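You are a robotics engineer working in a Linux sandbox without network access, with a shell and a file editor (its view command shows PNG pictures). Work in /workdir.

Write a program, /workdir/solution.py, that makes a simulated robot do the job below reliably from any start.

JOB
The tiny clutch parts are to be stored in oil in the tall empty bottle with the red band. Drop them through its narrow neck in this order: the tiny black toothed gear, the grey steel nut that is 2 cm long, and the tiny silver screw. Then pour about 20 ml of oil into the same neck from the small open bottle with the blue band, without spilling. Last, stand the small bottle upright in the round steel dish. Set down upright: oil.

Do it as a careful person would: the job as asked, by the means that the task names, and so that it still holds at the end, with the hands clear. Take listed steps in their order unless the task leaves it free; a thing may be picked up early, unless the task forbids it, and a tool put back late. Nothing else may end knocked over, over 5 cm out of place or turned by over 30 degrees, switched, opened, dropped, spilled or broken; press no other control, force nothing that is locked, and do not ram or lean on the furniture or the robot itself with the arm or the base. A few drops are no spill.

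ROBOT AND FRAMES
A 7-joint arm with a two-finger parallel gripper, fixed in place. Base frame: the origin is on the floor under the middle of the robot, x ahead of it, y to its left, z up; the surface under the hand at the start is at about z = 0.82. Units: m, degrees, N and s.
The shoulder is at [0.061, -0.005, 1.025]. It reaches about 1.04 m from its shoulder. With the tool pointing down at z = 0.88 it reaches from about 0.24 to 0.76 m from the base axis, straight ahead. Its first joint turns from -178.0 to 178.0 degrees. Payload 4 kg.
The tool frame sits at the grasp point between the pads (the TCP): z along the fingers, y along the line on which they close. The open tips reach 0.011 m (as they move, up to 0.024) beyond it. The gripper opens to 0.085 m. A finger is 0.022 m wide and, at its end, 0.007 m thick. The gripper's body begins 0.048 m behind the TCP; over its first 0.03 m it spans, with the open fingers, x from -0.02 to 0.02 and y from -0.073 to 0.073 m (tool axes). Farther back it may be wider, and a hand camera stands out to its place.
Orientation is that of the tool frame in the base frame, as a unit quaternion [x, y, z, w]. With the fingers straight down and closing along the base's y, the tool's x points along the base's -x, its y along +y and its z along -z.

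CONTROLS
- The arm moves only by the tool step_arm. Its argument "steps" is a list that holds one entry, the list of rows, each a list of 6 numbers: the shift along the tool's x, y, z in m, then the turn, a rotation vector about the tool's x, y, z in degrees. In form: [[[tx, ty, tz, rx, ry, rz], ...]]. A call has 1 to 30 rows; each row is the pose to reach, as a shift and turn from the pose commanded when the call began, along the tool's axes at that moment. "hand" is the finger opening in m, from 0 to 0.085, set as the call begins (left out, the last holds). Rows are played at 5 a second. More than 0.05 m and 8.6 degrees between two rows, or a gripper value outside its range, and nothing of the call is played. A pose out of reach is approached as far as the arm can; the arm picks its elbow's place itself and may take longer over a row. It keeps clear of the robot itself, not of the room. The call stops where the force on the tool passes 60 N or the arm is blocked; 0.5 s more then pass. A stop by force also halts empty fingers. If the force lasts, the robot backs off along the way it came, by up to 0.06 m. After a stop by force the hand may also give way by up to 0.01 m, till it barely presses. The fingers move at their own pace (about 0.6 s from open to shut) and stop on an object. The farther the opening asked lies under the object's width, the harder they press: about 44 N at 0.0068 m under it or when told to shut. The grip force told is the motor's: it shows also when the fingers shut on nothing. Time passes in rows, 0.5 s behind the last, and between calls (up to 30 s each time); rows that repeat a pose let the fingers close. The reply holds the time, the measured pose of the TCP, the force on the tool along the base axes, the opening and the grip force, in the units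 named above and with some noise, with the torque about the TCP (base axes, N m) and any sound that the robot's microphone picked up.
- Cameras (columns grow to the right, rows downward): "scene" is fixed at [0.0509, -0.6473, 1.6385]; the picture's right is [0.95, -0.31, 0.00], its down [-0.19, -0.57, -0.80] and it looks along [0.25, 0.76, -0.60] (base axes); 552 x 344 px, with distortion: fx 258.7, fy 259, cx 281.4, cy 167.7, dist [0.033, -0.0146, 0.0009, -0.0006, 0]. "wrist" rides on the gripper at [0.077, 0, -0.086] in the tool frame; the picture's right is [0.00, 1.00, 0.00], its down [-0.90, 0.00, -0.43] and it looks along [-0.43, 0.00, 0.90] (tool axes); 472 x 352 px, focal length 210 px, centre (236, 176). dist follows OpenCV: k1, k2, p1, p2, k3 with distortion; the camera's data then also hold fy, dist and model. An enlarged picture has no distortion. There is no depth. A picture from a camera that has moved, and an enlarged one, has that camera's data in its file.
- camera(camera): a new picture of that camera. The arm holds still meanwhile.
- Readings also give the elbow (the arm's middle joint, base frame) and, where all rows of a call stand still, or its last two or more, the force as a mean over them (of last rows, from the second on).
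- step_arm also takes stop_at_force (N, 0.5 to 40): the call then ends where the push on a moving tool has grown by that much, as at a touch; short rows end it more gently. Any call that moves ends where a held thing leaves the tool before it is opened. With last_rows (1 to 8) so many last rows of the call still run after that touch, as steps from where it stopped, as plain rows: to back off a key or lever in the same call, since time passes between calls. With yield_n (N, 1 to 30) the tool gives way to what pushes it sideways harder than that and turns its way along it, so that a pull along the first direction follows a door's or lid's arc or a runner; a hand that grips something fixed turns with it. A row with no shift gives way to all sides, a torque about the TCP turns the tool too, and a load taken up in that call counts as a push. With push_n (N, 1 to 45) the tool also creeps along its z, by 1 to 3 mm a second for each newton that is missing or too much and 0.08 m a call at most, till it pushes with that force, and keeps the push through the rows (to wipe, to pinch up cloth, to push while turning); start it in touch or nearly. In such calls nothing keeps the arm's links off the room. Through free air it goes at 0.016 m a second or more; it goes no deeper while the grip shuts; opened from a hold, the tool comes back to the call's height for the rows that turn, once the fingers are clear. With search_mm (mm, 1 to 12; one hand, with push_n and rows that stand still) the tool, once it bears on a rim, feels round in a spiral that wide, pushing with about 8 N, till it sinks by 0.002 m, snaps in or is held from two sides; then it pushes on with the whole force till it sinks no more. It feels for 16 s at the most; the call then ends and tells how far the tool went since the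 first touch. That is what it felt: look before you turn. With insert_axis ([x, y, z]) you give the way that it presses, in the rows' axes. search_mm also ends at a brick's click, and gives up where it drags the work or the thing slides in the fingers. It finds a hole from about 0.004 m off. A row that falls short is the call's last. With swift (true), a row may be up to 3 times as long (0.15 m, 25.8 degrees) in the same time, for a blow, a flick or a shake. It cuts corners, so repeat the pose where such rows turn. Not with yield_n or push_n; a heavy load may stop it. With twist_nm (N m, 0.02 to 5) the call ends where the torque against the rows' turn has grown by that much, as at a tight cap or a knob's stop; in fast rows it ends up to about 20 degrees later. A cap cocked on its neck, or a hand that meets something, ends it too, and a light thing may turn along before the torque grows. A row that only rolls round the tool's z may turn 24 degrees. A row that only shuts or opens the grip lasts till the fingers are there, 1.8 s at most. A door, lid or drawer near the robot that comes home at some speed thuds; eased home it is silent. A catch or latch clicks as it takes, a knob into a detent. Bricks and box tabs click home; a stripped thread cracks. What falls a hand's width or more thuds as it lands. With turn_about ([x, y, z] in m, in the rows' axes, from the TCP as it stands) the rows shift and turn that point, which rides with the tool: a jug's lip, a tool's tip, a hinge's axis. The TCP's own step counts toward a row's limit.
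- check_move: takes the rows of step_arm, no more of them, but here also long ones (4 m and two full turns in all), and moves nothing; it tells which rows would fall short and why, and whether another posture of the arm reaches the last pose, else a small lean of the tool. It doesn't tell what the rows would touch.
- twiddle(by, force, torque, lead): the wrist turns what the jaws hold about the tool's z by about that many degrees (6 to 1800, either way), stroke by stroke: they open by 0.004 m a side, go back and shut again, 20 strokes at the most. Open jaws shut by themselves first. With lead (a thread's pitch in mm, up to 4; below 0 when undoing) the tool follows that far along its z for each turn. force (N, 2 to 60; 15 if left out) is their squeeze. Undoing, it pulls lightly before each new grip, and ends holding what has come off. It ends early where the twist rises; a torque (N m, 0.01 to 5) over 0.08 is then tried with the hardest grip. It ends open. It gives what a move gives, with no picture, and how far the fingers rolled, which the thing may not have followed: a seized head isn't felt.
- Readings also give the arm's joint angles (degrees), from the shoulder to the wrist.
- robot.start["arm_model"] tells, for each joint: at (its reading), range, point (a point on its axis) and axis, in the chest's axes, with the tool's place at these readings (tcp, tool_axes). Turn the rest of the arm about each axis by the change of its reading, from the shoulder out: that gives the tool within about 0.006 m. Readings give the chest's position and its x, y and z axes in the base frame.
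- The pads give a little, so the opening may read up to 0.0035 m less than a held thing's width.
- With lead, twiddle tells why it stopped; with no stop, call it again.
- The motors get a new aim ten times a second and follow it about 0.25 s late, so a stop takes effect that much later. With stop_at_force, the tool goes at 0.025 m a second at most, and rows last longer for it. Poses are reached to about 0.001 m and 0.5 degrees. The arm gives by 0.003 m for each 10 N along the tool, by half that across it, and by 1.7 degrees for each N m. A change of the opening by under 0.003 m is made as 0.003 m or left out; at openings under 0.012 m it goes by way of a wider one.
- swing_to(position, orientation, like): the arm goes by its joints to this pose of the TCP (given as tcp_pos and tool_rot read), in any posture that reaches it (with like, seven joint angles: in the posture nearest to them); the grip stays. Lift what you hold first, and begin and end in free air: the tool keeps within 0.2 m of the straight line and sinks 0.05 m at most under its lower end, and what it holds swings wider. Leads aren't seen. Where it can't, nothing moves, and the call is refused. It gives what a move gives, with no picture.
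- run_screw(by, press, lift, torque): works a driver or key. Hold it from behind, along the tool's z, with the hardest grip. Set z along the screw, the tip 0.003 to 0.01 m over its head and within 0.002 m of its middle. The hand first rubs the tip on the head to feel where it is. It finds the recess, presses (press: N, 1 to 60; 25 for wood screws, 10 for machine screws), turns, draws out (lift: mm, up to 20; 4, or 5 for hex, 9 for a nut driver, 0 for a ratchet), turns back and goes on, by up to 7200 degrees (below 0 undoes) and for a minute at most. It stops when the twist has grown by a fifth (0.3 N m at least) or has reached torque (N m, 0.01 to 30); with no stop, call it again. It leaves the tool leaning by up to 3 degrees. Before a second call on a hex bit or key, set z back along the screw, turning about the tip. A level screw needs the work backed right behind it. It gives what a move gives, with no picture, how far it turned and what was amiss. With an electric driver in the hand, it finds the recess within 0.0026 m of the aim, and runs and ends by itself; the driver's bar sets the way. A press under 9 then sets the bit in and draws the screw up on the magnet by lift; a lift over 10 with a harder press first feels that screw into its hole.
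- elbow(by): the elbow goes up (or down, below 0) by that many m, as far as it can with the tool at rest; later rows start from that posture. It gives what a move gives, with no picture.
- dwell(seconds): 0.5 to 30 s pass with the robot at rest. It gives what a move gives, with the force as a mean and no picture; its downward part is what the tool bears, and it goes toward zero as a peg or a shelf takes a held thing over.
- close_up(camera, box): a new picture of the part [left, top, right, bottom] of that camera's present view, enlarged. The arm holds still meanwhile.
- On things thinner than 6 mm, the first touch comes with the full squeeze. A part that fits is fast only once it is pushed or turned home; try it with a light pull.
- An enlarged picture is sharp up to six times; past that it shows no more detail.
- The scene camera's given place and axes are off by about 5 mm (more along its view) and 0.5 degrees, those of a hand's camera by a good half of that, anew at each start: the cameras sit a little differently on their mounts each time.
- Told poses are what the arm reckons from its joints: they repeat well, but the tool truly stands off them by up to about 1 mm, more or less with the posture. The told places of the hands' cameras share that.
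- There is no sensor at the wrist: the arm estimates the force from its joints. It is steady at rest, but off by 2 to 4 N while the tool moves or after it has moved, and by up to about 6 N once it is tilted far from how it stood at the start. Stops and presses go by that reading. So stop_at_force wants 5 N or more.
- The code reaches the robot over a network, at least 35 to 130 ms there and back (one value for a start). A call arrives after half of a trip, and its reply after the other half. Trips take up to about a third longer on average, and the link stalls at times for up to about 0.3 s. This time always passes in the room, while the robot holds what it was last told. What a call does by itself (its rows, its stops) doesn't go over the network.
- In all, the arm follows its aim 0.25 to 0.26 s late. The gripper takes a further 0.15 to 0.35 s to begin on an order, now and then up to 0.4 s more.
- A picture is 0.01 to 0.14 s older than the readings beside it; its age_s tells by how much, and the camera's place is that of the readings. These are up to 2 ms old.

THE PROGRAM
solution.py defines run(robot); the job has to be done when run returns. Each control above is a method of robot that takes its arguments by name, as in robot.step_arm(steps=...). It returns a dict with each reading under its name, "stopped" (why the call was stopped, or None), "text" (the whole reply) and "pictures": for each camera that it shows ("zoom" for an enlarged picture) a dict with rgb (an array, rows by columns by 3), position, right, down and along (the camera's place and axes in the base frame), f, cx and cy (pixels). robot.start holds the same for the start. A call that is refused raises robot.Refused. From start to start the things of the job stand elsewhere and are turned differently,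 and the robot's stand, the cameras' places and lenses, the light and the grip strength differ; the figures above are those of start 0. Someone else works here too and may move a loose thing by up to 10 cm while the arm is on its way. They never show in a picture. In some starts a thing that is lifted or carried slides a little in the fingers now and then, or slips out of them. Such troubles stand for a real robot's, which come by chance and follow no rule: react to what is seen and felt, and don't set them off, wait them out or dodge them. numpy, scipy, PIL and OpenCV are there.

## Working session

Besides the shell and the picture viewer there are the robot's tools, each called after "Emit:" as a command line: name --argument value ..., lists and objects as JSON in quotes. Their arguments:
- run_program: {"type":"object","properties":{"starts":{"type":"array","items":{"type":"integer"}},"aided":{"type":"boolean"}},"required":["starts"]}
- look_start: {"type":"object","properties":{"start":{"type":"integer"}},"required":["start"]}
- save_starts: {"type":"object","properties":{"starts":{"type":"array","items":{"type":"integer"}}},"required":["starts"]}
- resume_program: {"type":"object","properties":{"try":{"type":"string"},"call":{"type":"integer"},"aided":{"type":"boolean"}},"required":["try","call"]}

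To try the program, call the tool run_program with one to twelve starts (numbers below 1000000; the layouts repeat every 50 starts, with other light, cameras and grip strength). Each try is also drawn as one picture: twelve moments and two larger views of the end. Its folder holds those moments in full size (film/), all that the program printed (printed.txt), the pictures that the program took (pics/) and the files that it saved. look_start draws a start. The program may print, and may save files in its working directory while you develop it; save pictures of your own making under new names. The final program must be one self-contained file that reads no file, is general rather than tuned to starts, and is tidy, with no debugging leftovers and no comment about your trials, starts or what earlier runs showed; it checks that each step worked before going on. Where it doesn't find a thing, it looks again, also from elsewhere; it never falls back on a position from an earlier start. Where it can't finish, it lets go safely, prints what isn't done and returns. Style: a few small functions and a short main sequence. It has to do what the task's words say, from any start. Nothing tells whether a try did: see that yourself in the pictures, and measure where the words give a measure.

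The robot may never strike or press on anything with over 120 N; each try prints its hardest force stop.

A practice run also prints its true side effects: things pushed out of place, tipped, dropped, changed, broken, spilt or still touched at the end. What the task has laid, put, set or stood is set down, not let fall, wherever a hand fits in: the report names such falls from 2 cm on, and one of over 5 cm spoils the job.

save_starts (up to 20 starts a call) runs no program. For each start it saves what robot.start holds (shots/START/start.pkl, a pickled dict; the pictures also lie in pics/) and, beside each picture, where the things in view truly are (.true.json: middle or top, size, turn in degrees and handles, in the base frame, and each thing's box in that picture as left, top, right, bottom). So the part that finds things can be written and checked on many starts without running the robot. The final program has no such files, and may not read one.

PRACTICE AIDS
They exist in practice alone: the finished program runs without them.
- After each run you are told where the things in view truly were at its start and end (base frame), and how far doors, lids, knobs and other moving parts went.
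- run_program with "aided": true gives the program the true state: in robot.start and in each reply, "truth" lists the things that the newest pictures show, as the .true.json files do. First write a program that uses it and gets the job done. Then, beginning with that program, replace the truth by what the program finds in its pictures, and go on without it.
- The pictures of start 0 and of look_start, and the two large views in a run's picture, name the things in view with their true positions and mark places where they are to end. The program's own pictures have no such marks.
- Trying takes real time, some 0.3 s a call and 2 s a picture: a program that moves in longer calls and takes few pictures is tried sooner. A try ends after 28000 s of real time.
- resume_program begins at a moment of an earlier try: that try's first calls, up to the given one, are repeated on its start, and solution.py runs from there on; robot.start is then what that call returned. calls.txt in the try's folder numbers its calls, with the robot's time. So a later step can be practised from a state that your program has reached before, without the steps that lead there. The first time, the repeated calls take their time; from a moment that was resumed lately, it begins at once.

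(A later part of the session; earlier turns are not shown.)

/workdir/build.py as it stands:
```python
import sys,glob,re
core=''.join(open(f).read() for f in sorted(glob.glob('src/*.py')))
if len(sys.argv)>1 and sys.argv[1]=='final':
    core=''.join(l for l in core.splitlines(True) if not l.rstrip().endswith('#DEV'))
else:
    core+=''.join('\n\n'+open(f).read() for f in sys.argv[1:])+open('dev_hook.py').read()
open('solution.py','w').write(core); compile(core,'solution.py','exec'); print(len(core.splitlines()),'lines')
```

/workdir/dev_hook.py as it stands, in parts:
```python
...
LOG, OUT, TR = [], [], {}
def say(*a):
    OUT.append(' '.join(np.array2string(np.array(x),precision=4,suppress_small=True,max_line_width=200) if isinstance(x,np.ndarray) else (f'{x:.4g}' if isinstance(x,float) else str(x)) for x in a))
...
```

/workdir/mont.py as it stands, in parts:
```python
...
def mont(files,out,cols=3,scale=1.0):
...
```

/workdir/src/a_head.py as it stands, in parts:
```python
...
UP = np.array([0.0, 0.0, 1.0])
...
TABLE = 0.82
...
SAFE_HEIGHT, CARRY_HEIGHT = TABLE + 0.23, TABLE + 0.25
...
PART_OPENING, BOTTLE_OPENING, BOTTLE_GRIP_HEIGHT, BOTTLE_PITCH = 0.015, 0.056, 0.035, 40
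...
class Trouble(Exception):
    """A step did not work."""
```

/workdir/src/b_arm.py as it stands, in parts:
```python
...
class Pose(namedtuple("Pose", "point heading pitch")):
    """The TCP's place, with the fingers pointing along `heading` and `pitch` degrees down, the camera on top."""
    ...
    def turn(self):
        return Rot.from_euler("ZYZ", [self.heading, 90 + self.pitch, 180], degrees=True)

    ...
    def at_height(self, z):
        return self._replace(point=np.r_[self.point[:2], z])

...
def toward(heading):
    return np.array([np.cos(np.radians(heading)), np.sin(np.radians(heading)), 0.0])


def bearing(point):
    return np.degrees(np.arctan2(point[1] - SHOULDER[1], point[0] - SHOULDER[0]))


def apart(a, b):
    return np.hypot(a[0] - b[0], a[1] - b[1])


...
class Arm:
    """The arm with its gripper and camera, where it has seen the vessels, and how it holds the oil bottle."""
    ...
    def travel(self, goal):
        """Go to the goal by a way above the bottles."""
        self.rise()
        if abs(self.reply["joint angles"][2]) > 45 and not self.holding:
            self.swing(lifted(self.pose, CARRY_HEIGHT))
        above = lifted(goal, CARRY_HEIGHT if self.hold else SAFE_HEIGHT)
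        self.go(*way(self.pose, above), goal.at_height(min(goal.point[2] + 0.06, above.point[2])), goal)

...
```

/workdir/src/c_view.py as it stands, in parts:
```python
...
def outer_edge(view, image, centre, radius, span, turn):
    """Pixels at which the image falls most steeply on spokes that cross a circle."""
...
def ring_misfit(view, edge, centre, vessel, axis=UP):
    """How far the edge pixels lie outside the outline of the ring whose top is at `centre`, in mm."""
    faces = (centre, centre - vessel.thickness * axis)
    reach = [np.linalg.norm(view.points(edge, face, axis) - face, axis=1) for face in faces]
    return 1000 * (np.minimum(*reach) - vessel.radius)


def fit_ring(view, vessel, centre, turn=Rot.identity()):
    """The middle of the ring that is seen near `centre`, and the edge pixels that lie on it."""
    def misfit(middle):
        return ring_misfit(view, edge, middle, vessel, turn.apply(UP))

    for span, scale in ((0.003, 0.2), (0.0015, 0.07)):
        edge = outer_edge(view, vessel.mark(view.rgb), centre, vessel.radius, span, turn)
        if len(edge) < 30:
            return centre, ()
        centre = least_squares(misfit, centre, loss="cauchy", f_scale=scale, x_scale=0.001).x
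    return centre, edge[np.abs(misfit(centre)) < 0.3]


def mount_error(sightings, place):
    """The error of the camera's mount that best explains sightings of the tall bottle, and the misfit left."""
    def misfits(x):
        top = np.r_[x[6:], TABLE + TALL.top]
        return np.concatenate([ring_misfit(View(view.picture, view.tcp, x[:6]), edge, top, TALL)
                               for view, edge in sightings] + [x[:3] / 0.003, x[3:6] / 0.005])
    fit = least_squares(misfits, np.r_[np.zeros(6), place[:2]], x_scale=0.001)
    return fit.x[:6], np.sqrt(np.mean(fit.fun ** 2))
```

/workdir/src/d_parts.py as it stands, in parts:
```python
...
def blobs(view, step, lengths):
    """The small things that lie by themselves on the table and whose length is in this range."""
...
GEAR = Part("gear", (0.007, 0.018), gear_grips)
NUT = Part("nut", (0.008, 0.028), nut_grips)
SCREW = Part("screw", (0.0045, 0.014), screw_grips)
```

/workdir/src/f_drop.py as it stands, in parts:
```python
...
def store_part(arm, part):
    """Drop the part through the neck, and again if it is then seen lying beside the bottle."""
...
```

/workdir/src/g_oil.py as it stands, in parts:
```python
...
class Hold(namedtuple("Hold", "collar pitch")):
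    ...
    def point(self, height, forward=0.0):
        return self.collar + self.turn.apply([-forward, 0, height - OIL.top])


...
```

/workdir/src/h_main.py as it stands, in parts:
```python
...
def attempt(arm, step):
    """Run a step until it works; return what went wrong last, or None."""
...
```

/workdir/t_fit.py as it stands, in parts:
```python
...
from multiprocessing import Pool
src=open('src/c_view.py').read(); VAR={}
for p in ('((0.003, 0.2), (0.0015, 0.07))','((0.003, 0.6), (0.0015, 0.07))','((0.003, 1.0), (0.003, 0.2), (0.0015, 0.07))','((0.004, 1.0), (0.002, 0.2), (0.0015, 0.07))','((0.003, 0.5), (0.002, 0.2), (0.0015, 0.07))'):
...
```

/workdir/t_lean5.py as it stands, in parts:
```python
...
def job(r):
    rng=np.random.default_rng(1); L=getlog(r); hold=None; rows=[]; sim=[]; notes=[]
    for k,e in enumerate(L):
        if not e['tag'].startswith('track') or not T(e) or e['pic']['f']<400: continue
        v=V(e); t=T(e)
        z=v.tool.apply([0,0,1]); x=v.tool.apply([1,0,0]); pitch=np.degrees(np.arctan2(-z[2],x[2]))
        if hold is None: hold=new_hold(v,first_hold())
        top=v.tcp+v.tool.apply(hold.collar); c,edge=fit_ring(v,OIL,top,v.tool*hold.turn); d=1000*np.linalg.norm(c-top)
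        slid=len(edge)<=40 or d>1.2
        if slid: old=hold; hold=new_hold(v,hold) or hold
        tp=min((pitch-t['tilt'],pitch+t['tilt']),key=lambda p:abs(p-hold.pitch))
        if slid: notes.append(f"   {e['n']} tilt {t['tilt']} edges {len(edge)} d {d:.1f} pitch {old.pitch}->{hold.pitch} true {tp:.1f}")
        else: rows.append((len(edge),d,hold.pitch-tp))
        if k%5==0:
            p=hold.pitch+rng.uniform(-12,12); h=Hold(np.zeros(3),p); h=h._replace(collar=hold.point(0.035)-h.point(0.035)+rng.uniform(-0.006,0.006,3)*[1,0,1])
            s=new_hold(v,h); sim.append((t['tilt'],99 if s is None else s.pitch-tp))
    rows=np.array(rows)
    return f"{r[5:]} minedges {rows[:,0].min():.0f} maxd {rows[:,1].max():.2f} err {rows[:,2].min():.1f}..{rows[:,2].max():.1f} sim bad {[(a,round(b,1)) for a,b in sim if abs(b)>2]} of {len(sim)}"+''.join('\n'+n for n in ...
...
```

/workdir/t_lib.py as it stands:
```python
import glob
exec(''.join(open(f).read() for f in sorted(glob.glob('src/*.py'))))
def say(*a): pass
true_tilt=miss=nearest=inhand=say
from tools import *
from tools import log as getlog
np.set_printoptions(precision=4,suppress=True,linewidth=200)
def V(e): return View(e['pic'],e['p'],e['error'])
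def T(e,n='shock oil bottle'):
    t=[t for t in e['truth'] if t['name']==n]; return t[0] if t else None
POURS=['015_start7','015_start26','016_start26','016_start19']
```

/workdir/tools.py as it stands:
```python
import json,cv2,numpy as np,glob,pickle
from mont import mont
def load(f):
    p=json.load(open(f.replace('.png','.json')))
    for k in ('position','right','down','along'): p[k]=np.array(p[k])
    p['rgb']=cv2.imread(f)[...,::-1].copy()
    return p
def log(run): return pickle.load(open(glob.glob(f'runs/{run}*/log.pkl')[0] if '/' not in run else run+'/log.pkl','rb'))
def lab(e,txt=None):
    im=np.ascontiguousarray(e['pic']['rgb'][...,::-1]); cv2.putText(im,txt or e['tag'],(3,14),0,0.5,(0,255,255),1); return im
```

```bash
cd /workdir && python - <<'E'
s=open('src/c_view.py').read()
a=s.index('def fit_ring'); b=s.index('def mount_error')
s=s[:a]+'''def fit_ring(view, vessel, centre, turn=Rot.identity()):
    """The middle of the ring that is seen near `centre`, first sought in its plane, and the edge pixels on it."""
    def misfit(shift, axes):
        return ring_misfit(view, edge, centre + axes @ shift, vessel, turn.apply(UP))

    for span, scale, freedom in ((0.003, 0.5, 2), (0.002, 0.15, 3), (0.0015, 0.07, 3)):
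        edge, axes = outer_edge(view, vessel.mark(view.rgb), centre, vessel.radius, span, turn), turn.as_matrix()[:, :freedom]
        if len(edge) < 30:
            return centre, ()
        fit = least_squares(misfit, np.zeros(freedom), loss="cauchy", f_scale=scale, x_scale=0.001, args=(axes,))
        centre = centre + axes @ fit.x
    return centre, edge[np.abs(fit.fun) < 0.3]


'''+s[b:]
open('src/c_view.py','w').write(s)
E
sed -i 's/Pool(6)/Pool(2)/' t_lean5.py; time python t_lean5.py 019 020 023 024 027 | cut -c1-150 | awk '/^ /{n++; split($0,a," "); d=a[9]; sub(/.*->/,"",d); e=d-a[11]; if (e>2||e<-2) print "BAD",$0; next} {print}' | awk '{ if ($0 ~ /BAD/ || $0 !~ /bad \[\]/ || $3<55 || $5>0.85) print }'
```

```text
multiprocessing.pool.RemoteTraceback: 
"""
Traceback (most recent call last):
  File "/workdir/t_lean5.py", line 21, in job
    return f"{r[5:]} minedges {rows[:,0].min():.0f} maxd {rows[:,1].max():.2f} err {rows[:,2].min():.1f}..{rows[:,2].max():.1f} sim bad {[(a,round(b,1)) for a,b in sim if abs(b)>2]} of {len(sim)}"+''.join('\n'+n for n in notes)
                               ~~~~^^^^^
IndexError: too many indices for array: array is 1-dimensional, but 2 were indexed
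"""

The above exception was the direct cause of the following exception:

Traceback (most recent call last):
  File "/workdir/t_lean5.py", line 24, in <module>
    for o in p.map(job,sorted(sum((glob.glob(f'runs/{a}*') for a in sys.argv[1:]),[]))): print(o)
             ~~~~~^^^^^^^^^^^^^^^^^^^^^^^^^^^^^^^^^^^^^^^^^^^^^^^^^^^^^^^^^^^^^^^^^^^^^
IndexError: too many indices for array: array is 1-dimensional, but 2 were indexed

real	0m45.064s
user	1m20.740s
sys	0m1.435s
```

```bash
cd /workdir && sed -i 's/^    rows=np.array(rows)/    if not rows: return r+" none"\n    rows=np.array(rows)/' t_lean5.py; time python t_lean5.py 020 023 024 027 > lean.txt; grep -c . lean.txt; cut -c1-150 lean.txt | awk '/^ /{split($0,a," "); d=a[9]; sub(/.*->/,"",d); e=d-a[11]; if (e>2||e<-2||a[3]>30) print "BAD",$0; next} {print}' | awk '{ if ($0 ~ /BAD/ || $0 !~ /bad \[\]/ || $3<55 || $5>0.85) print }'
```

```text
55
020_start27 minedges 65 maxd 0.87 err -0.6..0.5 sim bad [] of 10
020_start3 minedges 68 maxd 0.92 err -0.9..1.3 sim bad [(1, np.float64(-2.4))] of 8
BAD    122 tilt 84 edges 66 d 3.7 pitch 39.5->37.0 true 36.0
023_start8 minedges 71 maxd 0.54 err -1.3..0.6 sim bad [(1, np.float64(2.1))] of 10
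BAD    395 tilt 94 edges 65 d 2.4 pitch 40.5->38.0 true 37.4
runs/024_start28 none
real	0m39.489s
user	1m14.653s
sys	0m1.012s
```

```bash
cd /workdir && cat > dev_fall.py <<'E'
_drop=drop; _n={}
def drop(arm,spot):
    k=_n[len(_done)]=_n.get(len(_done),0)+1
    if k>3: _drop(arm,spot); _done.append(1); return
    rng=np.random.default_rng(len(OUT))
    while True:
        p=np.r_[rng.uniform(0.4,0.58),rng.uniform(-0.15,0.15),TABLE]
        if min(apart(p,q) for q in arm.places.values())>0.075: break
    arm.travel(Pose(p,bearing(p),90).at_height(SAFE_HEIGHT))
    back=Rot.from_quat(arm.reply['tool_rot']).inv(); d=back.apply(0.025*toward(bearing(p)+200))
    arm.reply=arm.robot.step_arm(steps=[[[*(d*i),0,0,0] for i in (1,2,3,4,4)]],hand=PART_OPENING); say('FALL',p)
    raise Trouble('let fall')
_done=[]
def dev_main(robot):
    arm=Arm(robot); attempt(arm,survey)
    for part in (GEAR,NUT,SCREW):
        say('STEP',part.name); say('RESULT',attempt(arm,lambda arm: store_part(arm,part)))
        if len(_done)<1+(GEAR,NUT,SCREW).index(part): _done.append(0)
E
python build.py dev_fall.py
```

```text
976 lines
```

Emit:
run_program --starts '[50,60,64,67,71,74]' --aided true

```text
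start 50: the program ran to its end; ended at 1644 s after 1082 calls; force stops 0; side effects: none; picture: runs/028_start50/film.png
truly, at the start (base frame, m): fuel bottle middle [0.377, -0.053, 0.904], turned -76.0 degrees; shock oil bottle middle [0.348, 0.44, 0.864], turned 131.0 degrees; steel parts dish middle [0.549, -0.203, 0.832], turned -93.0 degrees
truly, at the end (base frame, m): fuel bottle middle [0.377, -0.053, 0.904], turned -76.0 degrees; shock oil bottle middle [0.348, 0.44, 0.864], turned 131.0 degrees; steel parts dish middle [0.549, -0.203, 0.832], turned -93.0 degrees; small cross wrench middle [0.775, 0.416, 0.862], turned -137.0 degrees; front right steering knuckle middle [0.743, 0.356, 0.85], turned to -0.0 degrees (shut -18.0, open 18.0); front foam wheel middle [0.751, 0.361, 0.85], turned -57.0 degrees; front left steering knuckle middle [0.624, 0.278, 0.85], turned to -0.0 degrees (shut -18.0, open 18.0); front foam wheel middle [0.616, 0.273, 0.85], turned -57.0 degrees; front right suspension arm middle [0.725, 0.336, 0.841], turned to -0.0 degrees (shut 0.0, open 4.0); front left suspension arm middle [0.652, 0.289, 0.841], turned to -0.0 degrees (shut 0.0, open 4.0); receiver battery middle [0.79, 0.7, 0.827], turned -70.0 degrees; front right tie rod middle [0.738, 0.313, 0.849], turned to 0.0 degrees (shut -20.0, open 20.0); front left tie rod middle [0.67, 0.268, 0.849], turned to 0.0 degrees (shut -20.0, open 20.0); large cross wrench middle [0.815, 0.404, 0.862], turned -142.0 degrees; igniter lead middle [0.815, 0.367, 0.864], turned -53.0 degrees; car stand middle [0.832, 0.388, 0.84], turned -53.0 degrees
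truly, parts that move: front belt pulley turns from 0 (shut) to 360 (open) degrees: 1.4 at the start, 1.4 to 1.4 on the way, 1.4 at the end; front left suspension arm turns from 0 (shut) to 4 (open) degrees: -0 at the start, -0 to -0 on the way, -0 at the end; rear belt pulley turns from 0 (shut) to 360 (open) degrees: 1.9 at the start, 1.9 to 1.9 on the way, 1.9 at the end; rear left suspension arm turns from 0 (shut) to 4 (open) degrees: -0 at the start, -0 to -0 on the way, -0 at the end; bench scale tare button slides from 0 (shut) to 2 (open) mm: -0 at the start, -0 to -0 on the way, -0 at the end; tank lid turns from 0 (shut) to 85 (open) degrees: -0 at the start, -0 to -0 on the way, -0 at the end; front left steering knuckle turns from -18 (shut) to 18 (open) degrees: -0 at the start, -0 to -0 on the way, -0 at the end; front left tie rod turns from -20 (shut) to 20 (open) degrees: 0 at the start, 0 to 0 on the way, 0 at the end

start 60: the program ran to its end; ended at 677 s after 412 calls; force stops 0; side effects: none; picture: runs/028_start60/film.png
truly, at the start (base frame, m): fuel bottle middle [0.401, -0.172, 0.904], turned 14.0 degrees; shock oil bottle middle [0.344, 0.355, 0.864], turned -71.0 degrees; steel parts dish middle [0.58, -0.18, 0.832], turned -90.0 degrees
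truly, at the end (base frame, m): fuel bottle middle [0.401, -0.172, 0.904], turned 14.0 degrees; shock oil bottle middle [0.344, 0.355, 0.864], turned -71.0 degrees; steel parts dish middle [0.58, -0.18, 0.832], turned -90.0 degrees; nitro engine middle [0.702, -0.137, 0.865], turned -110.0 degrees; clutch shoe middle [0.667, 0.046, 0.822], turned -51.0 degrees; thrust ring middle [0.692, 0.034, 0.821], turned -90.0 degrees; cup washer middle [0.683, 0.051, 0.821], turned -90.0 degrees; clutch shoe middle [0.669, 0.072, 0.822], turned -54.0 degrees; rear foam wheel middle [0.759, 0.004, 0.85], turned -57.0 degrees; clutch bell middle [0.722, 0.058, 0.833], turned -90.0 degrees; flywheel middle [0.695, 0.096, 0.826], turned -54.0 degrees; exhaust coupler middle [0.681, 0.133, 0.833], turned -90.0 degrees; exhaust coupler middle [0.667, 0.15, 0.833], turned -90.0 degrees; exhaust coupler middle [0.655, 0.165, 0.833], turned -90.0 degrees; battery box lid middle [0.718, 0.16, 0.86], turned -57.0 degrees; front foam wheel middle [0.616, 0.223, 0.85], turned -57.0 degrees
truly, parts that move: rear belt pulley turns from 0 (shut) to 360 (open) degrees: 1.9 at the start, 1.9 to 1.9 on the way, 1.9 at the end; front belt pulley turns from 0 (shut) to 360 (open) degrees: 1.4 at the start, 1.4 to 1.4 on the way, 1.4 at the end; rear left suspension arm turns from 0 (shut) to 4 (open) degrees: -0 at the start, -0 to -0 on the way, -0 at the end; tank lid turns from 0 (shut) to 85 (open) degrees: -0 at the start, -0 to -0 on the way, -0 at the end; front left suspension arm turns from 0 (shut) to 4 (open) degrees: -0 at the start, -0 to -0 on the way, -0 at the end; bench scale tare button slides from 0 (shut) to 2 (open) mm: -0 at the start, -0 to -0 on the way, -0 at the end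; tyre sander switch slides from 0 (shut) to 12 (open) mm: 0 at the start, 0 to 0 on the way, 0 at the end; sanding arm turns from 0 (shut) to 18 (open) degrees: -0 at the start, -0 to -0 on the way, -0 at the end

start 64: the program ran to its end; ended at 712 s after 423 calls; force stops 0; side effects: clutch screw on the floor; picture: runs/028_start64/film.png
truly, at the start (base frame, m): fuel bottle middle [0.298, -0.006, 0.904], turned 25.0 degrees; clutch nut middle [0.619, 0.055, 0.83], turned -80.0 degrees; shock oil bottle middle [0.465, 0.199, 0.864], turned -163.0 degrees; steel parts dish middle [0.503, -0.384, 0.832], turned 71.0 degrees; front foam wheel middle [0.566, 0.173, 0.85], turned -57.0 degrees; clutch shoe middle [0.617, -0.004, 0.822], turned -51.0 degrees
truly, at the end (base frame, m): fuel bottle middle [0.298, -0.006, 0.904], turned 25.0 degrees; clutch nut middle [0.296, -0.006, 0.992], turned -88.0 degrees; shock oil bottle middle [0.465, 0.199, 0.864], turned -163.0 degrees; steel parts dish middle [0.503, -0.384, 0.832], turned 71.0 degrees; front foam wheel middle [0.566, 0.173, 0.85], turned -57.0 degrees; clutch shoe middle [0.617, -0.004, 0.822], turned -51.0 degrees; clutch shoe middle [0.619, 0.023, 0.822], turned -54.0 degrees; exhaust coupler middle [0.605, 0.115, 0.833], turned -90.0 degrees; exhaust coupler middle [0.617, 0.1, 0.833], turned -90.0 degrees; exhaust coupler middle [0.631, 0.083, 0.833], turned -90.0 degrees; front belt pulley middle [0.621, 0.137, 0.842], turned to 1.4 degrees (shut 0.0, open 360.0); flywheel middle [0.645, 0.047, 0.826], turned -54.0 degrees; front left tie rod middle [0.62, 0.168, 0.849], turned to 0.0 degrees (shut -20.0, open 20.0); front left suspension arm middle [0.602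, 0.189, 0.841], turned to -0.0 degrees (shut 0.0, open 4.0); battery box lid middle [0.667, 0.111, 0.86], turned -57.0 degrees; clutch bell middle [0.672, 0.008, 0.833], turned -90.0 degrees
truly, parts that move: front belt pulley turns from 0 (shut) to 360 (open) degrees: 1.4 at the start, 1.4 to 1.4 on the way, 1.4 at the end; front left tie rod turns from -20 (shut) to 20 (open) degrees: 0 at the start, 0 to 0 on the way, 0 at the end; front left suspension arm turns from 0 (shut) to 4 (open) degrees: -0 at the start, -0 to -0 on the way, -0 at the end; tank lid turns from 0 (shut) to 85 (open) degrees: -0 at the start, -0 to -0 on the way, -0 at the end; front right suspension arm turns from 0 (shut) to 4 (open) degrees: -0 at the start, -0 to -0 on the way, -0 at the end; rear belt pulley turns from 0 (shut) to 360 (open) degrees: 1.9 at the start, 1.9 to 1.9 on the way, 1.9 at the end; brake lever turns from 0 (shut) to 25 (open) degrees: -0 at the start, -0 to -0 on the way, -0 at the end; front left steering knuckle turns from -18 (shut) to 18 (open) degrees: -0 at the start, -0 to -0 on the way, -0 at the end

start 67: the program ran to its end; ended at 648 s after 412 calls; force stops 0; side effects: none; picture: runs/028_start67/film.png
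truly, at the start (base frame, m): fuel bottle middle [0.499, -0.183, 0.904], turned 166.0 degrees; shock oil bottle middle [0.423, 0.351, 0.864], turned -16.0 degrees; steel parts dish middle [0.568, -0.371, 0.832], turned 113.0 degrees
truly, at the end (base frame, m): fuel bottle middle [0.499, -0.183, 0.904], turned 166.0 degrees; shock oil bottle middle [0.423, 0.351, 0.864], turned -16.0 degrees; steel parts dish middle [0.568, -0.371, 0.832], turned 113.0 degrees; nitro engine middle [0.702, -0.137, 0.865], turned -110.0 degrees; wheel nut middle [0.752, 0.0, 0.85], turned -57.0 degrees; clutch shoe middle [0.667, 0.046, 0.822], turned -51.0 degrees; rear foam wheel middle [0.759, 0.004, 0.85], turned -57.0 degrees; thrust ring middle [0.692, 0.034, 0.821], turned -90.0 degrees; cup washer middle [0.683, 0.051, 0.821], turned -90.0 degrees; clutch shoe middle [0.669, 0.072, 0.822], turned -54.0 degrees; clutch bell middle [0.722, 0.058, 0.833], turned -90.0 degrees; rear left suspension arm middle [0.783, 0.021, 0.839], turned to -0.0 degrees (shut 0.0, open 4.0); rear belt pulley middle [0.767, 0.057, 0.852], turned to 1.9 degrees (shut 0.0, open 360.0); flywheel middle [0.695, 0.096, 0.826], turned -54.0 degrees; exhaust coupler middle [0.681, 0.133, 0.833], turned -90.0 degrees; exhaust coupler middle [0.667, 0.15, 0.833], turned -90.0 degrees
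truly, parts that move: rear left suspension arm turns from 0 (shut) to 4 (open) degrees: -0 at the start, -0 to -0 on the way, -0 at the end; tank lid turns from 0 (shut) to 85 (open) degrees: -0 at the start, -0 to -0 on the way, -0 at the end; rear belt pulley turns from 0 (shut) to 360 (open) degrees: 1.9 at the start, 1.9 to 1.9 on the way, 1.9 at the end; front belt pulley turns from 0 (shut) to 360 (open) degrees: 1.4 at the start, 1.4 to 1.4 on the way, 1.4 at the end; front left suspension arm turns from 0 (shut) to 4 (open) degrees: -0 at the start, -0 to -0 on the way, -0 at the end; front right suspension arm turns from 0 (shut) to 4 (open) degrees: -0 at the start, -0 to -0 on the way, -0 at the end; front right steering knuckle turns from -18 (shut) to 18 (open) degrees: -0 at the start, -0 to -0 on the way, -0 at the end; bench scale tare button slides from 0 (shut) to 2 (open) mm: -0 at the start, -0 to -0 on the way, -0 at the end

start 71: the program ran to its end; ended at 1699 s after 985 calls; force stops 0; side effects: none; picture: runs/028_start71/film.png
truly, at the start (base frame, m): fuel bottle middle [0.436, -0.185, 0.904], turned -72.0 degrees; shock oil bottle middle [0.436, 0.354, 0.864], turned -64.0 degrees; steel parts dish middle [0.592, -0.298, 0.832], turned 146.0 degrees
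truly, at the end (base frame, m): fuel bottle middle [0.435, -0.185, 0.904], turned -72.0 degrees; shock oil bottle middle [0.436, 0.354, 0.864], turned -64.0 degrees; steel parts dish middle [0.592, -0.298, 0.832], turned 146.0 degrees; small cross wrench middle [0.825, 0.366, 0.862], turned -137.0 degrees; receiver battery middle [0.84, 0.65, 0.827], turned -70.0 degrees; front foam wheel middle [0.801, 0.311, 0.85], turned -57.0 degrees; large cross wrench middle [0.865, 0.354, 0.862], turned -142.0 degrees; front right suspension arm middle [0.775, 0.286, 0.841], turned to -0.0 degrees (shut 0.0, open 4.0); igniter lead middle [0.865, 0.317, 0.864], turned -53.0 degrees; receiver battery middle [0.845, 0.725, 0.827], turned -105.0 degrees; car stand middle [0.881, 0.338, 0.84], turned -53.0 degrees; front right tie rod middle [0.788, 0.263, 0.849], turned to 0.0 degrees (shut -20.0, open 20.0); front left suspension arm middle [0.702, 0.239, 0.841], turned to -0.0 degrees (shut 0.0, open 4.0); igniter cord middle [0.905, 0.319, 0.863]; body mount middle [0.843, 0.252, 0.857], turned 46.0 degrees; charger current dial middle [0.936, 0.72, 0.868], turned to 0.0 degrees (shut 0.0, open 90.0)
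truly, parts that move: rear belt pulley turns from 0 (shut) to 360 (open) degrees: 1.9 at the start, 1.9 to 1.9 on the way, 1.9 at the end; tank lid turns from 0 (shut) to 85 (open) degrees: -0 at the start, -0 to -0 on the way, -0 at the end; rear left suspension arm turns from 0 (shut) to 4 (open) degrees: -0 at the start, -0 to -0 on the way, -0 at the end; front left suspension arm turns from 0 (shut) to 4 (open) degrees: -0 at the start, -0 to -0 on the way, -0 at the end; front right suspension arm turns from 0 (shut) to 4 (open) degrees: -0 at the start, -0 to -0 on the way, -0 at the end; bench scale tare button slides from 0 (shut) to 2 (open) mm: -0 at the start, -0 to -0 on the way, -0 at the end; front left axle turns from 0 (shut) to 360 (open) degrees: -1 at the start, -1 to -1 on the way, -1 at the end; spur gear turns from 0 (shut) to 360 (open) degrees: 1.9 at the start, 1.9 to 1.9 on the way, 1.9 at the end

start 74: the program ran to its end; ended at 772 s after 464 calls; force stops 0; side effects: none; picture: runs/028_start74/film.png
truly, at the start (base frame, m): fuel bottle middle [0.375, -0.157, 0.904], turned -39.0 degrees; shock oil bottle middle [0.523, 0.338, 0.864], turned 70.0 degrees; steel parts dish middle [0.571, -0.363, 0.832], turned 172.0 degrees
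truly, at the end (base frame, m): fuel bottle middle [0.375, -0.157, 0.904], turned -39.0 degrees; clutch nut middle [0.284, -0.021, 0.824], turned 86.0 degrees; shock oil bottle middle [0.523, 0.338, 0.864], turned 70.0 degrees; front right steering knuckle middle [0.738, 0.26, 0.85], turned to 4.4 degrees (shut -18.0, open 18.0); front right tie rod middle [0.736, 0.219, 0.849], turned to -4.4 degrees (shut -20.0, open 20.0); front foam wheel middle [0.745, 0.266, 0.85], turned -52.0 degrees; tank lid middle [0.747, 0.149, 0.877], turned to -0.0 degrees (shut 0.0, open 85.0); front right suspension arm middle [0.72, 0.241, 0.841], turned to -0.0 degrees (shut 0.0, open 4.0); body mount middle [0.793, 0.202, 0.857], turned 46.0 degrees; front left tie rod middle [0.667, 0.175, 0.849], turned to -4.4 degrees (shut -20.0, open 20.0); small cross wrench middle [0.775, 0.316, 0.862], turned -137.0 degrees; front left suspension arm middle [0.648, 0.193, 0.841], turned to -0.0 degrees (shut 0.0, open 4.0); igniter lead middle [0.815, 0.267, 0.864], turned -53.0 degrees; model car middle [0.737, 0.132, 0.88], turned -57.0 degrees; fuel tank middle [0.745, 0.137, 0.861], turned -57.0 degrees; front left steering knuckle middle [0.62, 0.182, 0.85], turned to 4.4 degrees (shut -18.0, open 18.0)
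truly, parts that move: front belt pulley turns from 0 (shut) to 360 (open) degrees: 1.4 at the start, -27.7 to 1.4 on the way, -13.7 at the end; rear belt pulley turns from 0 (shut) to 360 (open) degrees: 1.9 at the start, 1.9 to 1.9 on the way, 1.9 at the end; tank lid turns from 0 (shut) to 85 (open) degrees: -0 at the start, -0 to -0 on the way, -0 at the end; front left suspension arm turns from 0 (shut) to 4 (open) degrees: -0 at the start, -0 to 2 on the way, -0 at the end; rear left suspension arm turns from 0 (shut) to 4 (open) degrees: -0 at the start, -0 to -0 on the way, -0 at the end; front right suspension arm turns from 0 (shut) to 4 (open) degrees: -0 at the start, -0 to 1.8 on the way, -0 at the end; front right steering knuckle turns from -18 (shut) to 18 (open) degrees: -0 at the start, -0 to 4.4 on the way, 4.4 at the end; front left steering knuckle turns from -18 (shut) to 18 (open) degrees: -0 at the start, -0 to 4.4 on the way, 4.4 at the end
```

```bash
cd /workdir; for s in 50 60 64 67 71 74; do echo == $s; grep -E "FALL|STEP|RESULT|TROUBLE|trouble|True|gripped|  drop" runs/028_start$s/log.txt | grep -v "let fall" | sed -E 's/^ +//; s/blob (gear|nut|screw) /B /; s/\[[^]]*\] True/T/; s/gripped (gear|nut|screw) ([0-9.]+) .*/G\2/; s/FALL \[ ?([-0-9.]{4,5})[0-9]* +([-0-9.]{4,5}).*/F(\1,\2)/; s/clutch |pinion //; s/B \[ ?([-0-9.]{4,5})[0-9]* +([-0-9.]{4,5})[0-9 ]*\]/B(\1,\2)/' | tr '\n' ';' | cut -c1-1300 | sed 's/STEP/\n/g'; echo; done
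```

```text
== 50

 gear;B(0.653,0.139) 8.8 8.5 T gear 0.6;G0.0087;F(0.502,-0.02);B(0.448,-0.10) 10.9 9.4 T gear 0.8;G0.0085;F(0.428,-0.14);B(0.425,-0.18) 9.9 9.3 T gear 0.9;G0.0087;F(0.571,0.080);B(0.564,0.016) 9.8 9.1 T gear 0.3;G0.0087;drop 0.0087 gear off neck [ 1.  0. 89.];RESULT None;
 nut;B(0.668,0.154) 10 9.8 T nut 1.0;G0.0085;F(0.509,0.074);B(0.477,0.053) 10.9 10.3 T nut 0.6;G0.008;F(0.468,0.067);B(0.452,0.058) 9.8 10.1 T nut 0.2;G0.008;F(0.475,0.124);B(0.430,0.093) 9.9 10.6 T nut 0.4;G0.008;drop 0.008 nut off neck [ 0.  0. 93.];RESULT None;
 screw;B(0.205,0.059) 9 5.3 T nut 202.6;B(0.579,0.167) 8.6 5.4 T screw 1.1;G0.0048;F(0.569,0.105);B(0.538,0.082) 8.8 5.9 T screw 0.9;G0.0055;F(0.573,-0.10);B(0.531,-0.12) 8.9 5.2 T screw 0.9;trouble there is no room to take the screw;B(0.531,-0.12) 8.8 5.2 T screw 0.9;trouble there is no room to take the screw;B(0.531,-0.12) 8.9 5.2 T screw 0.8;trouble there is no room to take the screw;B(0.531,-0.12) 8.9 5.5 T screw 0.8;trouble there is no room to take the screw;B(0.531,-0.12) 9 5.4 T screw 0.9;B(0.531,-0.12) 8.9 5.4 T screw 0.8;B(0.603,-0.21) 6 4.6 T steel parts dish 55.3;B(0.691,0.319) 5.1 4.5 T front right suspension arm 37.9;B(0.735,0.292) 8.8 7.2 T front right tie rod 20.4;TROUBLE the screw was not found;B(0.531,-0.12) 8.9 5.3 T screw 0

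== 60

 gear;B(0.654,0.088) 10.1 9.1 T gear 0.7;G0.0089;F(0.502,-0.02);B(0.439,-0.04) 10.3 9.5 T gear 0.2;G0.0089;F(0.439,-0.03);B(0.410,-0.05) 9.7 9.3 T gear 0.2;G0.0084;F(0.400,0.111);B(0.374,0.087) 9.6 9.3 T gear 0.4;G0.0089;trouble what the fingers held slipped out;B(0.379,-0.09) 10.4 9.2 T gear 1.0;G0.0089;drop 0.0089 gear off neck [ 1.  0. 89.];RESULT None;
 nut;B(0.668,0.103) 10.8 10.1 T nut 0.4;G0.0084;F(0.467,0.081);B(0.426,0.055) 11.2 10.4 T nut 0.8;G0.0079;F(0.504,0.008);B(0.45,-0.00) 10.8 10.3 T nut 0.5;G0.0084;F(0.475,0.124);B(0.446,0.116) 21.3 11.1 T nut 2.5;G0.0103;drop 0.0101 nut off neck [ 2. -2. 92.];RESULT None;
 screw;B(0.580,0.116) 8.9 6.3 T screw 0.6;G0.0055;trouble what the fingers held slipped out;B(0.569,0.119) 9.1 5.5 T screw 0.6;G0.0055;F(0.428,0.025);B(0.380,0.007) 9.8 5.7 T screw 1.0;G0.0048;trouble what the fingers held slipped out;B(0.369,-0.00) 9 5.7 T screw 1.4;G0.0043;F(0.557,-0.10);B(0.474,-0.11) 5.8 5 T screw 0.7;G0.0055;drop 0.0041 screw off neck [-3.  1. 89.];RESULT None;

== 64

 gear;B(0.603,0.039) 9.2 8.6 T gear 0.7;G0.009;F(0.471,0.065);B(0.432,0.043) 9.8 9.6 T gear 1.0;G0;trouble the gear was not caught;B(0.437,-0.01) 10.2 9.6 T gear 0.6;G0.009;F(0.400,0.111);B(0.378,0.142) 9.7 9.5 T gear 1.0;G0.009;F(0.517,-0.13);B(0.532,-0.15) 10 9.1 T gear 1.0;G0.009;drop 0.009 gear off neck [ 1.  0. 90.];RESULT None;
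 nut;B(0.618,0.055) 10.9 10.2 T nut 0.9;G0.0086;F(0.408,0.005);B(0.387,-0.05) 21.9 11.8 T nut 1.0;G0.0101;F(0.488,-0.05);B(0.512,-0.08) 21.5 8.9 T nut 1.6;G0.0101;F(0.478,-0.08);B(0.369,-0.15) 21.3 11.2 T nut 2.2;G0.0101;drop 0.0101 nut off neck [-2.  0. 92.];RESULT None;
 screw;B(0.529,0.067) 8.9 6.5 T screw 1.6;G0.0055;F(0.569,0.105);B(0.534,0.088) 8.8 5.9 T screw 1.1;G0.0055;F(0.576,-0.13);B(0.567,-0.17) 9.1 5.7 T screw 0.7;G0.0047;F(0.531,-0.10);B(0.497,-0.16) 9 5.4 T screw 0.5;G0.0043;drop 0.0043 screw off neck [ -4.   0. 112.];RESULT None;

== 67

 gear;B(0.653,0.089) 9.6 8.7 T gear 0.3;G0.0089;F(0.502,-0.02);B(0.442,-0.04) 10.5 9.6 T gear 0.9;G0.0089;F(0.459,-0.02);B(0.426,-0.03) 9.4 9.4 T gear 0.7;G0.0089;trouble what the fingers held slipped out;B(0.420,-0.08) 10 9.3 T gear 1.3;G0.0089;drop 0.0089 gear off neck [ 0. -1. 90.];RESULT None;
 nut;B(0.668,0.104) 10.6 10.1 T nut 0.7;G0.0084;F(0.455,0.114);B(0.431,0.090) 11.1 10.2 T nut 0.2;G0.0079;F(0.408,0.005);B(0.363,-0.01) 11.2 10.4 T nut 0.7;G0.0077;F(0.488,-0.05);B(0.437,-0.06) 11.1 10.6 T nut 0.9;G0.0077;drop 0.0077 nut off neck [ 1.  0. 92.];RESULT None;
 screw;B(0.206,-0.06) 9.9 4.7 T nut 311.7;B(0.579,0.116) 8.6 6.2 T screw 0.7;G0.0048;F(0.443,0.086);B(0.411,0.060) 9.1 6.8 T screw 1.1;G0.0048;F(0.569,-0.04);B(0.563,-0.02) 9.2 6.2 T screw 1.2;G0.0055;F(0.497,0.102);B(0.446,0.089) 9.6 5.4 T screw 0.7;G0.0053;drop 0.0053 screw off neck [-1.  1. 92.];RESULT None;

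== 71

 gear;B(0.704,0.088) 10.2 8.9 T gear 0.3;G0.0084;F(0.471,0.065);B(0.522,0.109) 10.2 9.4 T gear 0.5;G0.0089;F(0.488,-0.07);B(0.471,-0.10) 10.4 9.3 T gear 1.6;G0.0089;F(0.526,0.048);B(0.528,0.025) 10.3 9.5 T gear 1.0;G0.0089;drop 0.0089 gear off neck [ 1. -1. 90.];RESULT None;
 nut;B(0.281,-0.03) 21.4 9.5 T fuel bottle 217.4;B(0.651,0.129) 10.6 10.1 T nut 0.5;G0.0084;F(0.467,0.081);B(0.436,0.062) 10.6 10.6 T nut 0.3;G0.0079;F(0.504,0.008);B(0.479,-0.00) 11.2 10.6 T nut 0.2;G0.0084;F(0.541,0.015);B(0.497,-0.00) 11.3 10.4 T nut 0.6;G0.0076;drop 0.0076 nut off neck [ 0.  0. 93.];RESULT None;
 screw;B(0.630,0.116) 8.8 5.8 T screw 0.7;G0.0048;F(0.497,0.124);B(0.459,0.098) 9.3 6.6 T screw 0.8;G0.0048;F(0.428,0.025);B(0.424,0.020) 9.9 5.6 T screw 1.5;G0.0056;F(0.412,-0.10);TROUBLE the screw was not found;B(0.701,0.280) 5.5 5.5 T front left suspension arm 41.7;B(0.742,0.269) 5.6 4.9 T front right suspension arm 36.0;B(0.756,0.285) 10.2 6.3 T front right suspension arm 18.9;B(0.701,0.280) 5.5 5.4 T front left suspension arm 41.6;B(0.743,0.269) 5.3 4.7 T front right suspension arm 35.9;B(0.756,0.285) 10.5 6.3 T front right suspension arm 18.8;B(0.738,0.303) 5.4 5.1 T front right suspension arm 40.2;B(0.738,0.299) 5.9 5.7 T front right suspension arm 38.9;B(0.736,0.299) 6.1 5.8 T fr

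== 74

 gear;B(0.654,0.039) 9.1 8.5 T gear 0.5;G0.0087;F(0.471,0.065);B(0.402,-0.08) 10.7 9.4 T gear 0.7;G0.0087;F(0.488,-0.07);B(0.437,-0.08) 10.1 9.4 T gear 0.5;G0.0087;F(0.400,0.111);B(0.357,0.094) 10.2 9.4 T gear 0.5;G0.0087;drop 0.0087 gear off neck [ 1.  0. 90.];RESULT None;
 nut;B(0.668,0.054) 10.6 10.1 T nut 0.8;G0.0081;F(0.541,0.100);B(0.524,0.067) 21.4 10.4 T nut 2.1;G0.0107;F(0.523,-0.00);B(0.440,-0.01) 21.4 10.1 T nut 1.4;G0.0099;F(0.408,0.005);TROUBLE the nut was not found;B(0.726,0.230) 22.7 12.2 T front right suspension arm 5.6;trouble the arm did not get where it was sent;TROUBLE the arm did not get where it was sent;TROUBLE what the fingers held slipped out;B(0.721,0.255) 27.3 12 T front right suspension arm 13.8;B(0.722,0.235) 23.2 12.6 T front right suspension arm 7.2;trouble the arm did not get where it was sent;TROUBLE the arm did not get where it was sent;RESULT the arm did not get where it was sent;
 screw;TROUBLE what the fingers held slipped out;TROUBLE the arm did not get where it was sent;TROUBLE the arm did not get where it was sent;TROUBLE the arm did not get where it was sent;RESULT the arm did not get where it was sent;
```

```bash
cd /workdir && python - <<'E'
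from t_lib import *
ims=[]
L=getlog('runs/028_start64'); D=[e for e in L if e['tag'].startswith('drop')]
ims.append(lab(D[1],'64 nut drop')); print(T(D[1],'clutch nut'),T(D[1],'fuel bottle')['centre'],D[1]['p'])
e=[e for e in L if e['n']>D[1]['n'] and T(e,'clutch nut')]; ims.append(lab(e[0],'after')); print(T(e[0],'clutch nut'))
e=[e for e in L if e['n']<D[1]['n'] and e['tag'].startswith('find_part')][-1]; ims.append(lab(e,'lying')); print(T(e,'clutch nut'))
L=getlog('runs/028_start74')
E=[e for e in L if T(e,'clutch nut') and T(e,'clutch nut')['centre'][0]<0.3]
for e in E[:6]: print(74,e['n'],e['tag'][:12],T(e,'clutch nut')['centre'],[(b.point[:2],round(b.length,4),round(b.width,4),round(b.shade,2)) for b in blobs(V(e),0.0004 if e['tag'][0]=='g' else 0.0002,(0.004,0.04)) if apart(b.point,T(e,'clutch nut')['centre'])<0.02])
ims+= [lab(e,f"74 {e['n']}") for e in E[:2]]
L=getlog('runs/028_start71')
E=[e for e in L if T(e,'clutch screw')]
for e in E[-4:]: print(71,e['n'],e['tag'][:12],T(e,'clutch screw')['centre'])
ims.append(lab(E[-1],'71'))
mont(ims,'m.png',3,0.9)
E
```

```text
{'name': 'clutch nut', 'centre': [0.296, -0.006, 0.996], 'size': [0.011, 0.011, 0.02], 'yaw': -87.0, 'tilt': 100, 'foot_top_z': [0.987, 1.005]} [0.298, -0.006, 0.904] [ 0.2978 -0.0058  1.0162]
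{'name': 'clutch nut', 'centre': [0.296, -0.006, 0.992], 'size': [0.011, 0.011, 0.02], 'yaw': -88.0, 'tilt': 98, 'foot_top_z': [0.983, 1.0]}
{'name': 'clutch nut', 'centre': [0.369, -0.155, 0.824], 'size': [0.011, 0.011, 0.02], 'yaw': -22.0, 'tilt': 100, 'foot_top_z': [0.815, 0.833]}
74 225 guesses<sear [0.284, -0.021, 0.824] []
74 229 guesses<sear [0.284, -0.021, 0.824] []
74 233 guesses<sear [0.284, -0.021, 0.824] []
74 235 find_part<st [0.284, -0.021, 0.824] []
74 348 guesses<sear [0.284, -0.021, 0.824] []
74 352 find_part<st [0.284, -0.021, 0.824] []
71 819 find_part<st [0.099, -0.162, 0.048]
71 829 find_part<st [0.099, -0.162, 0.048]
71 831 find_part<st [0.099, -0.162, 0.048]
71 851 find_part<st [0.099, -0.162, 0.048]
```

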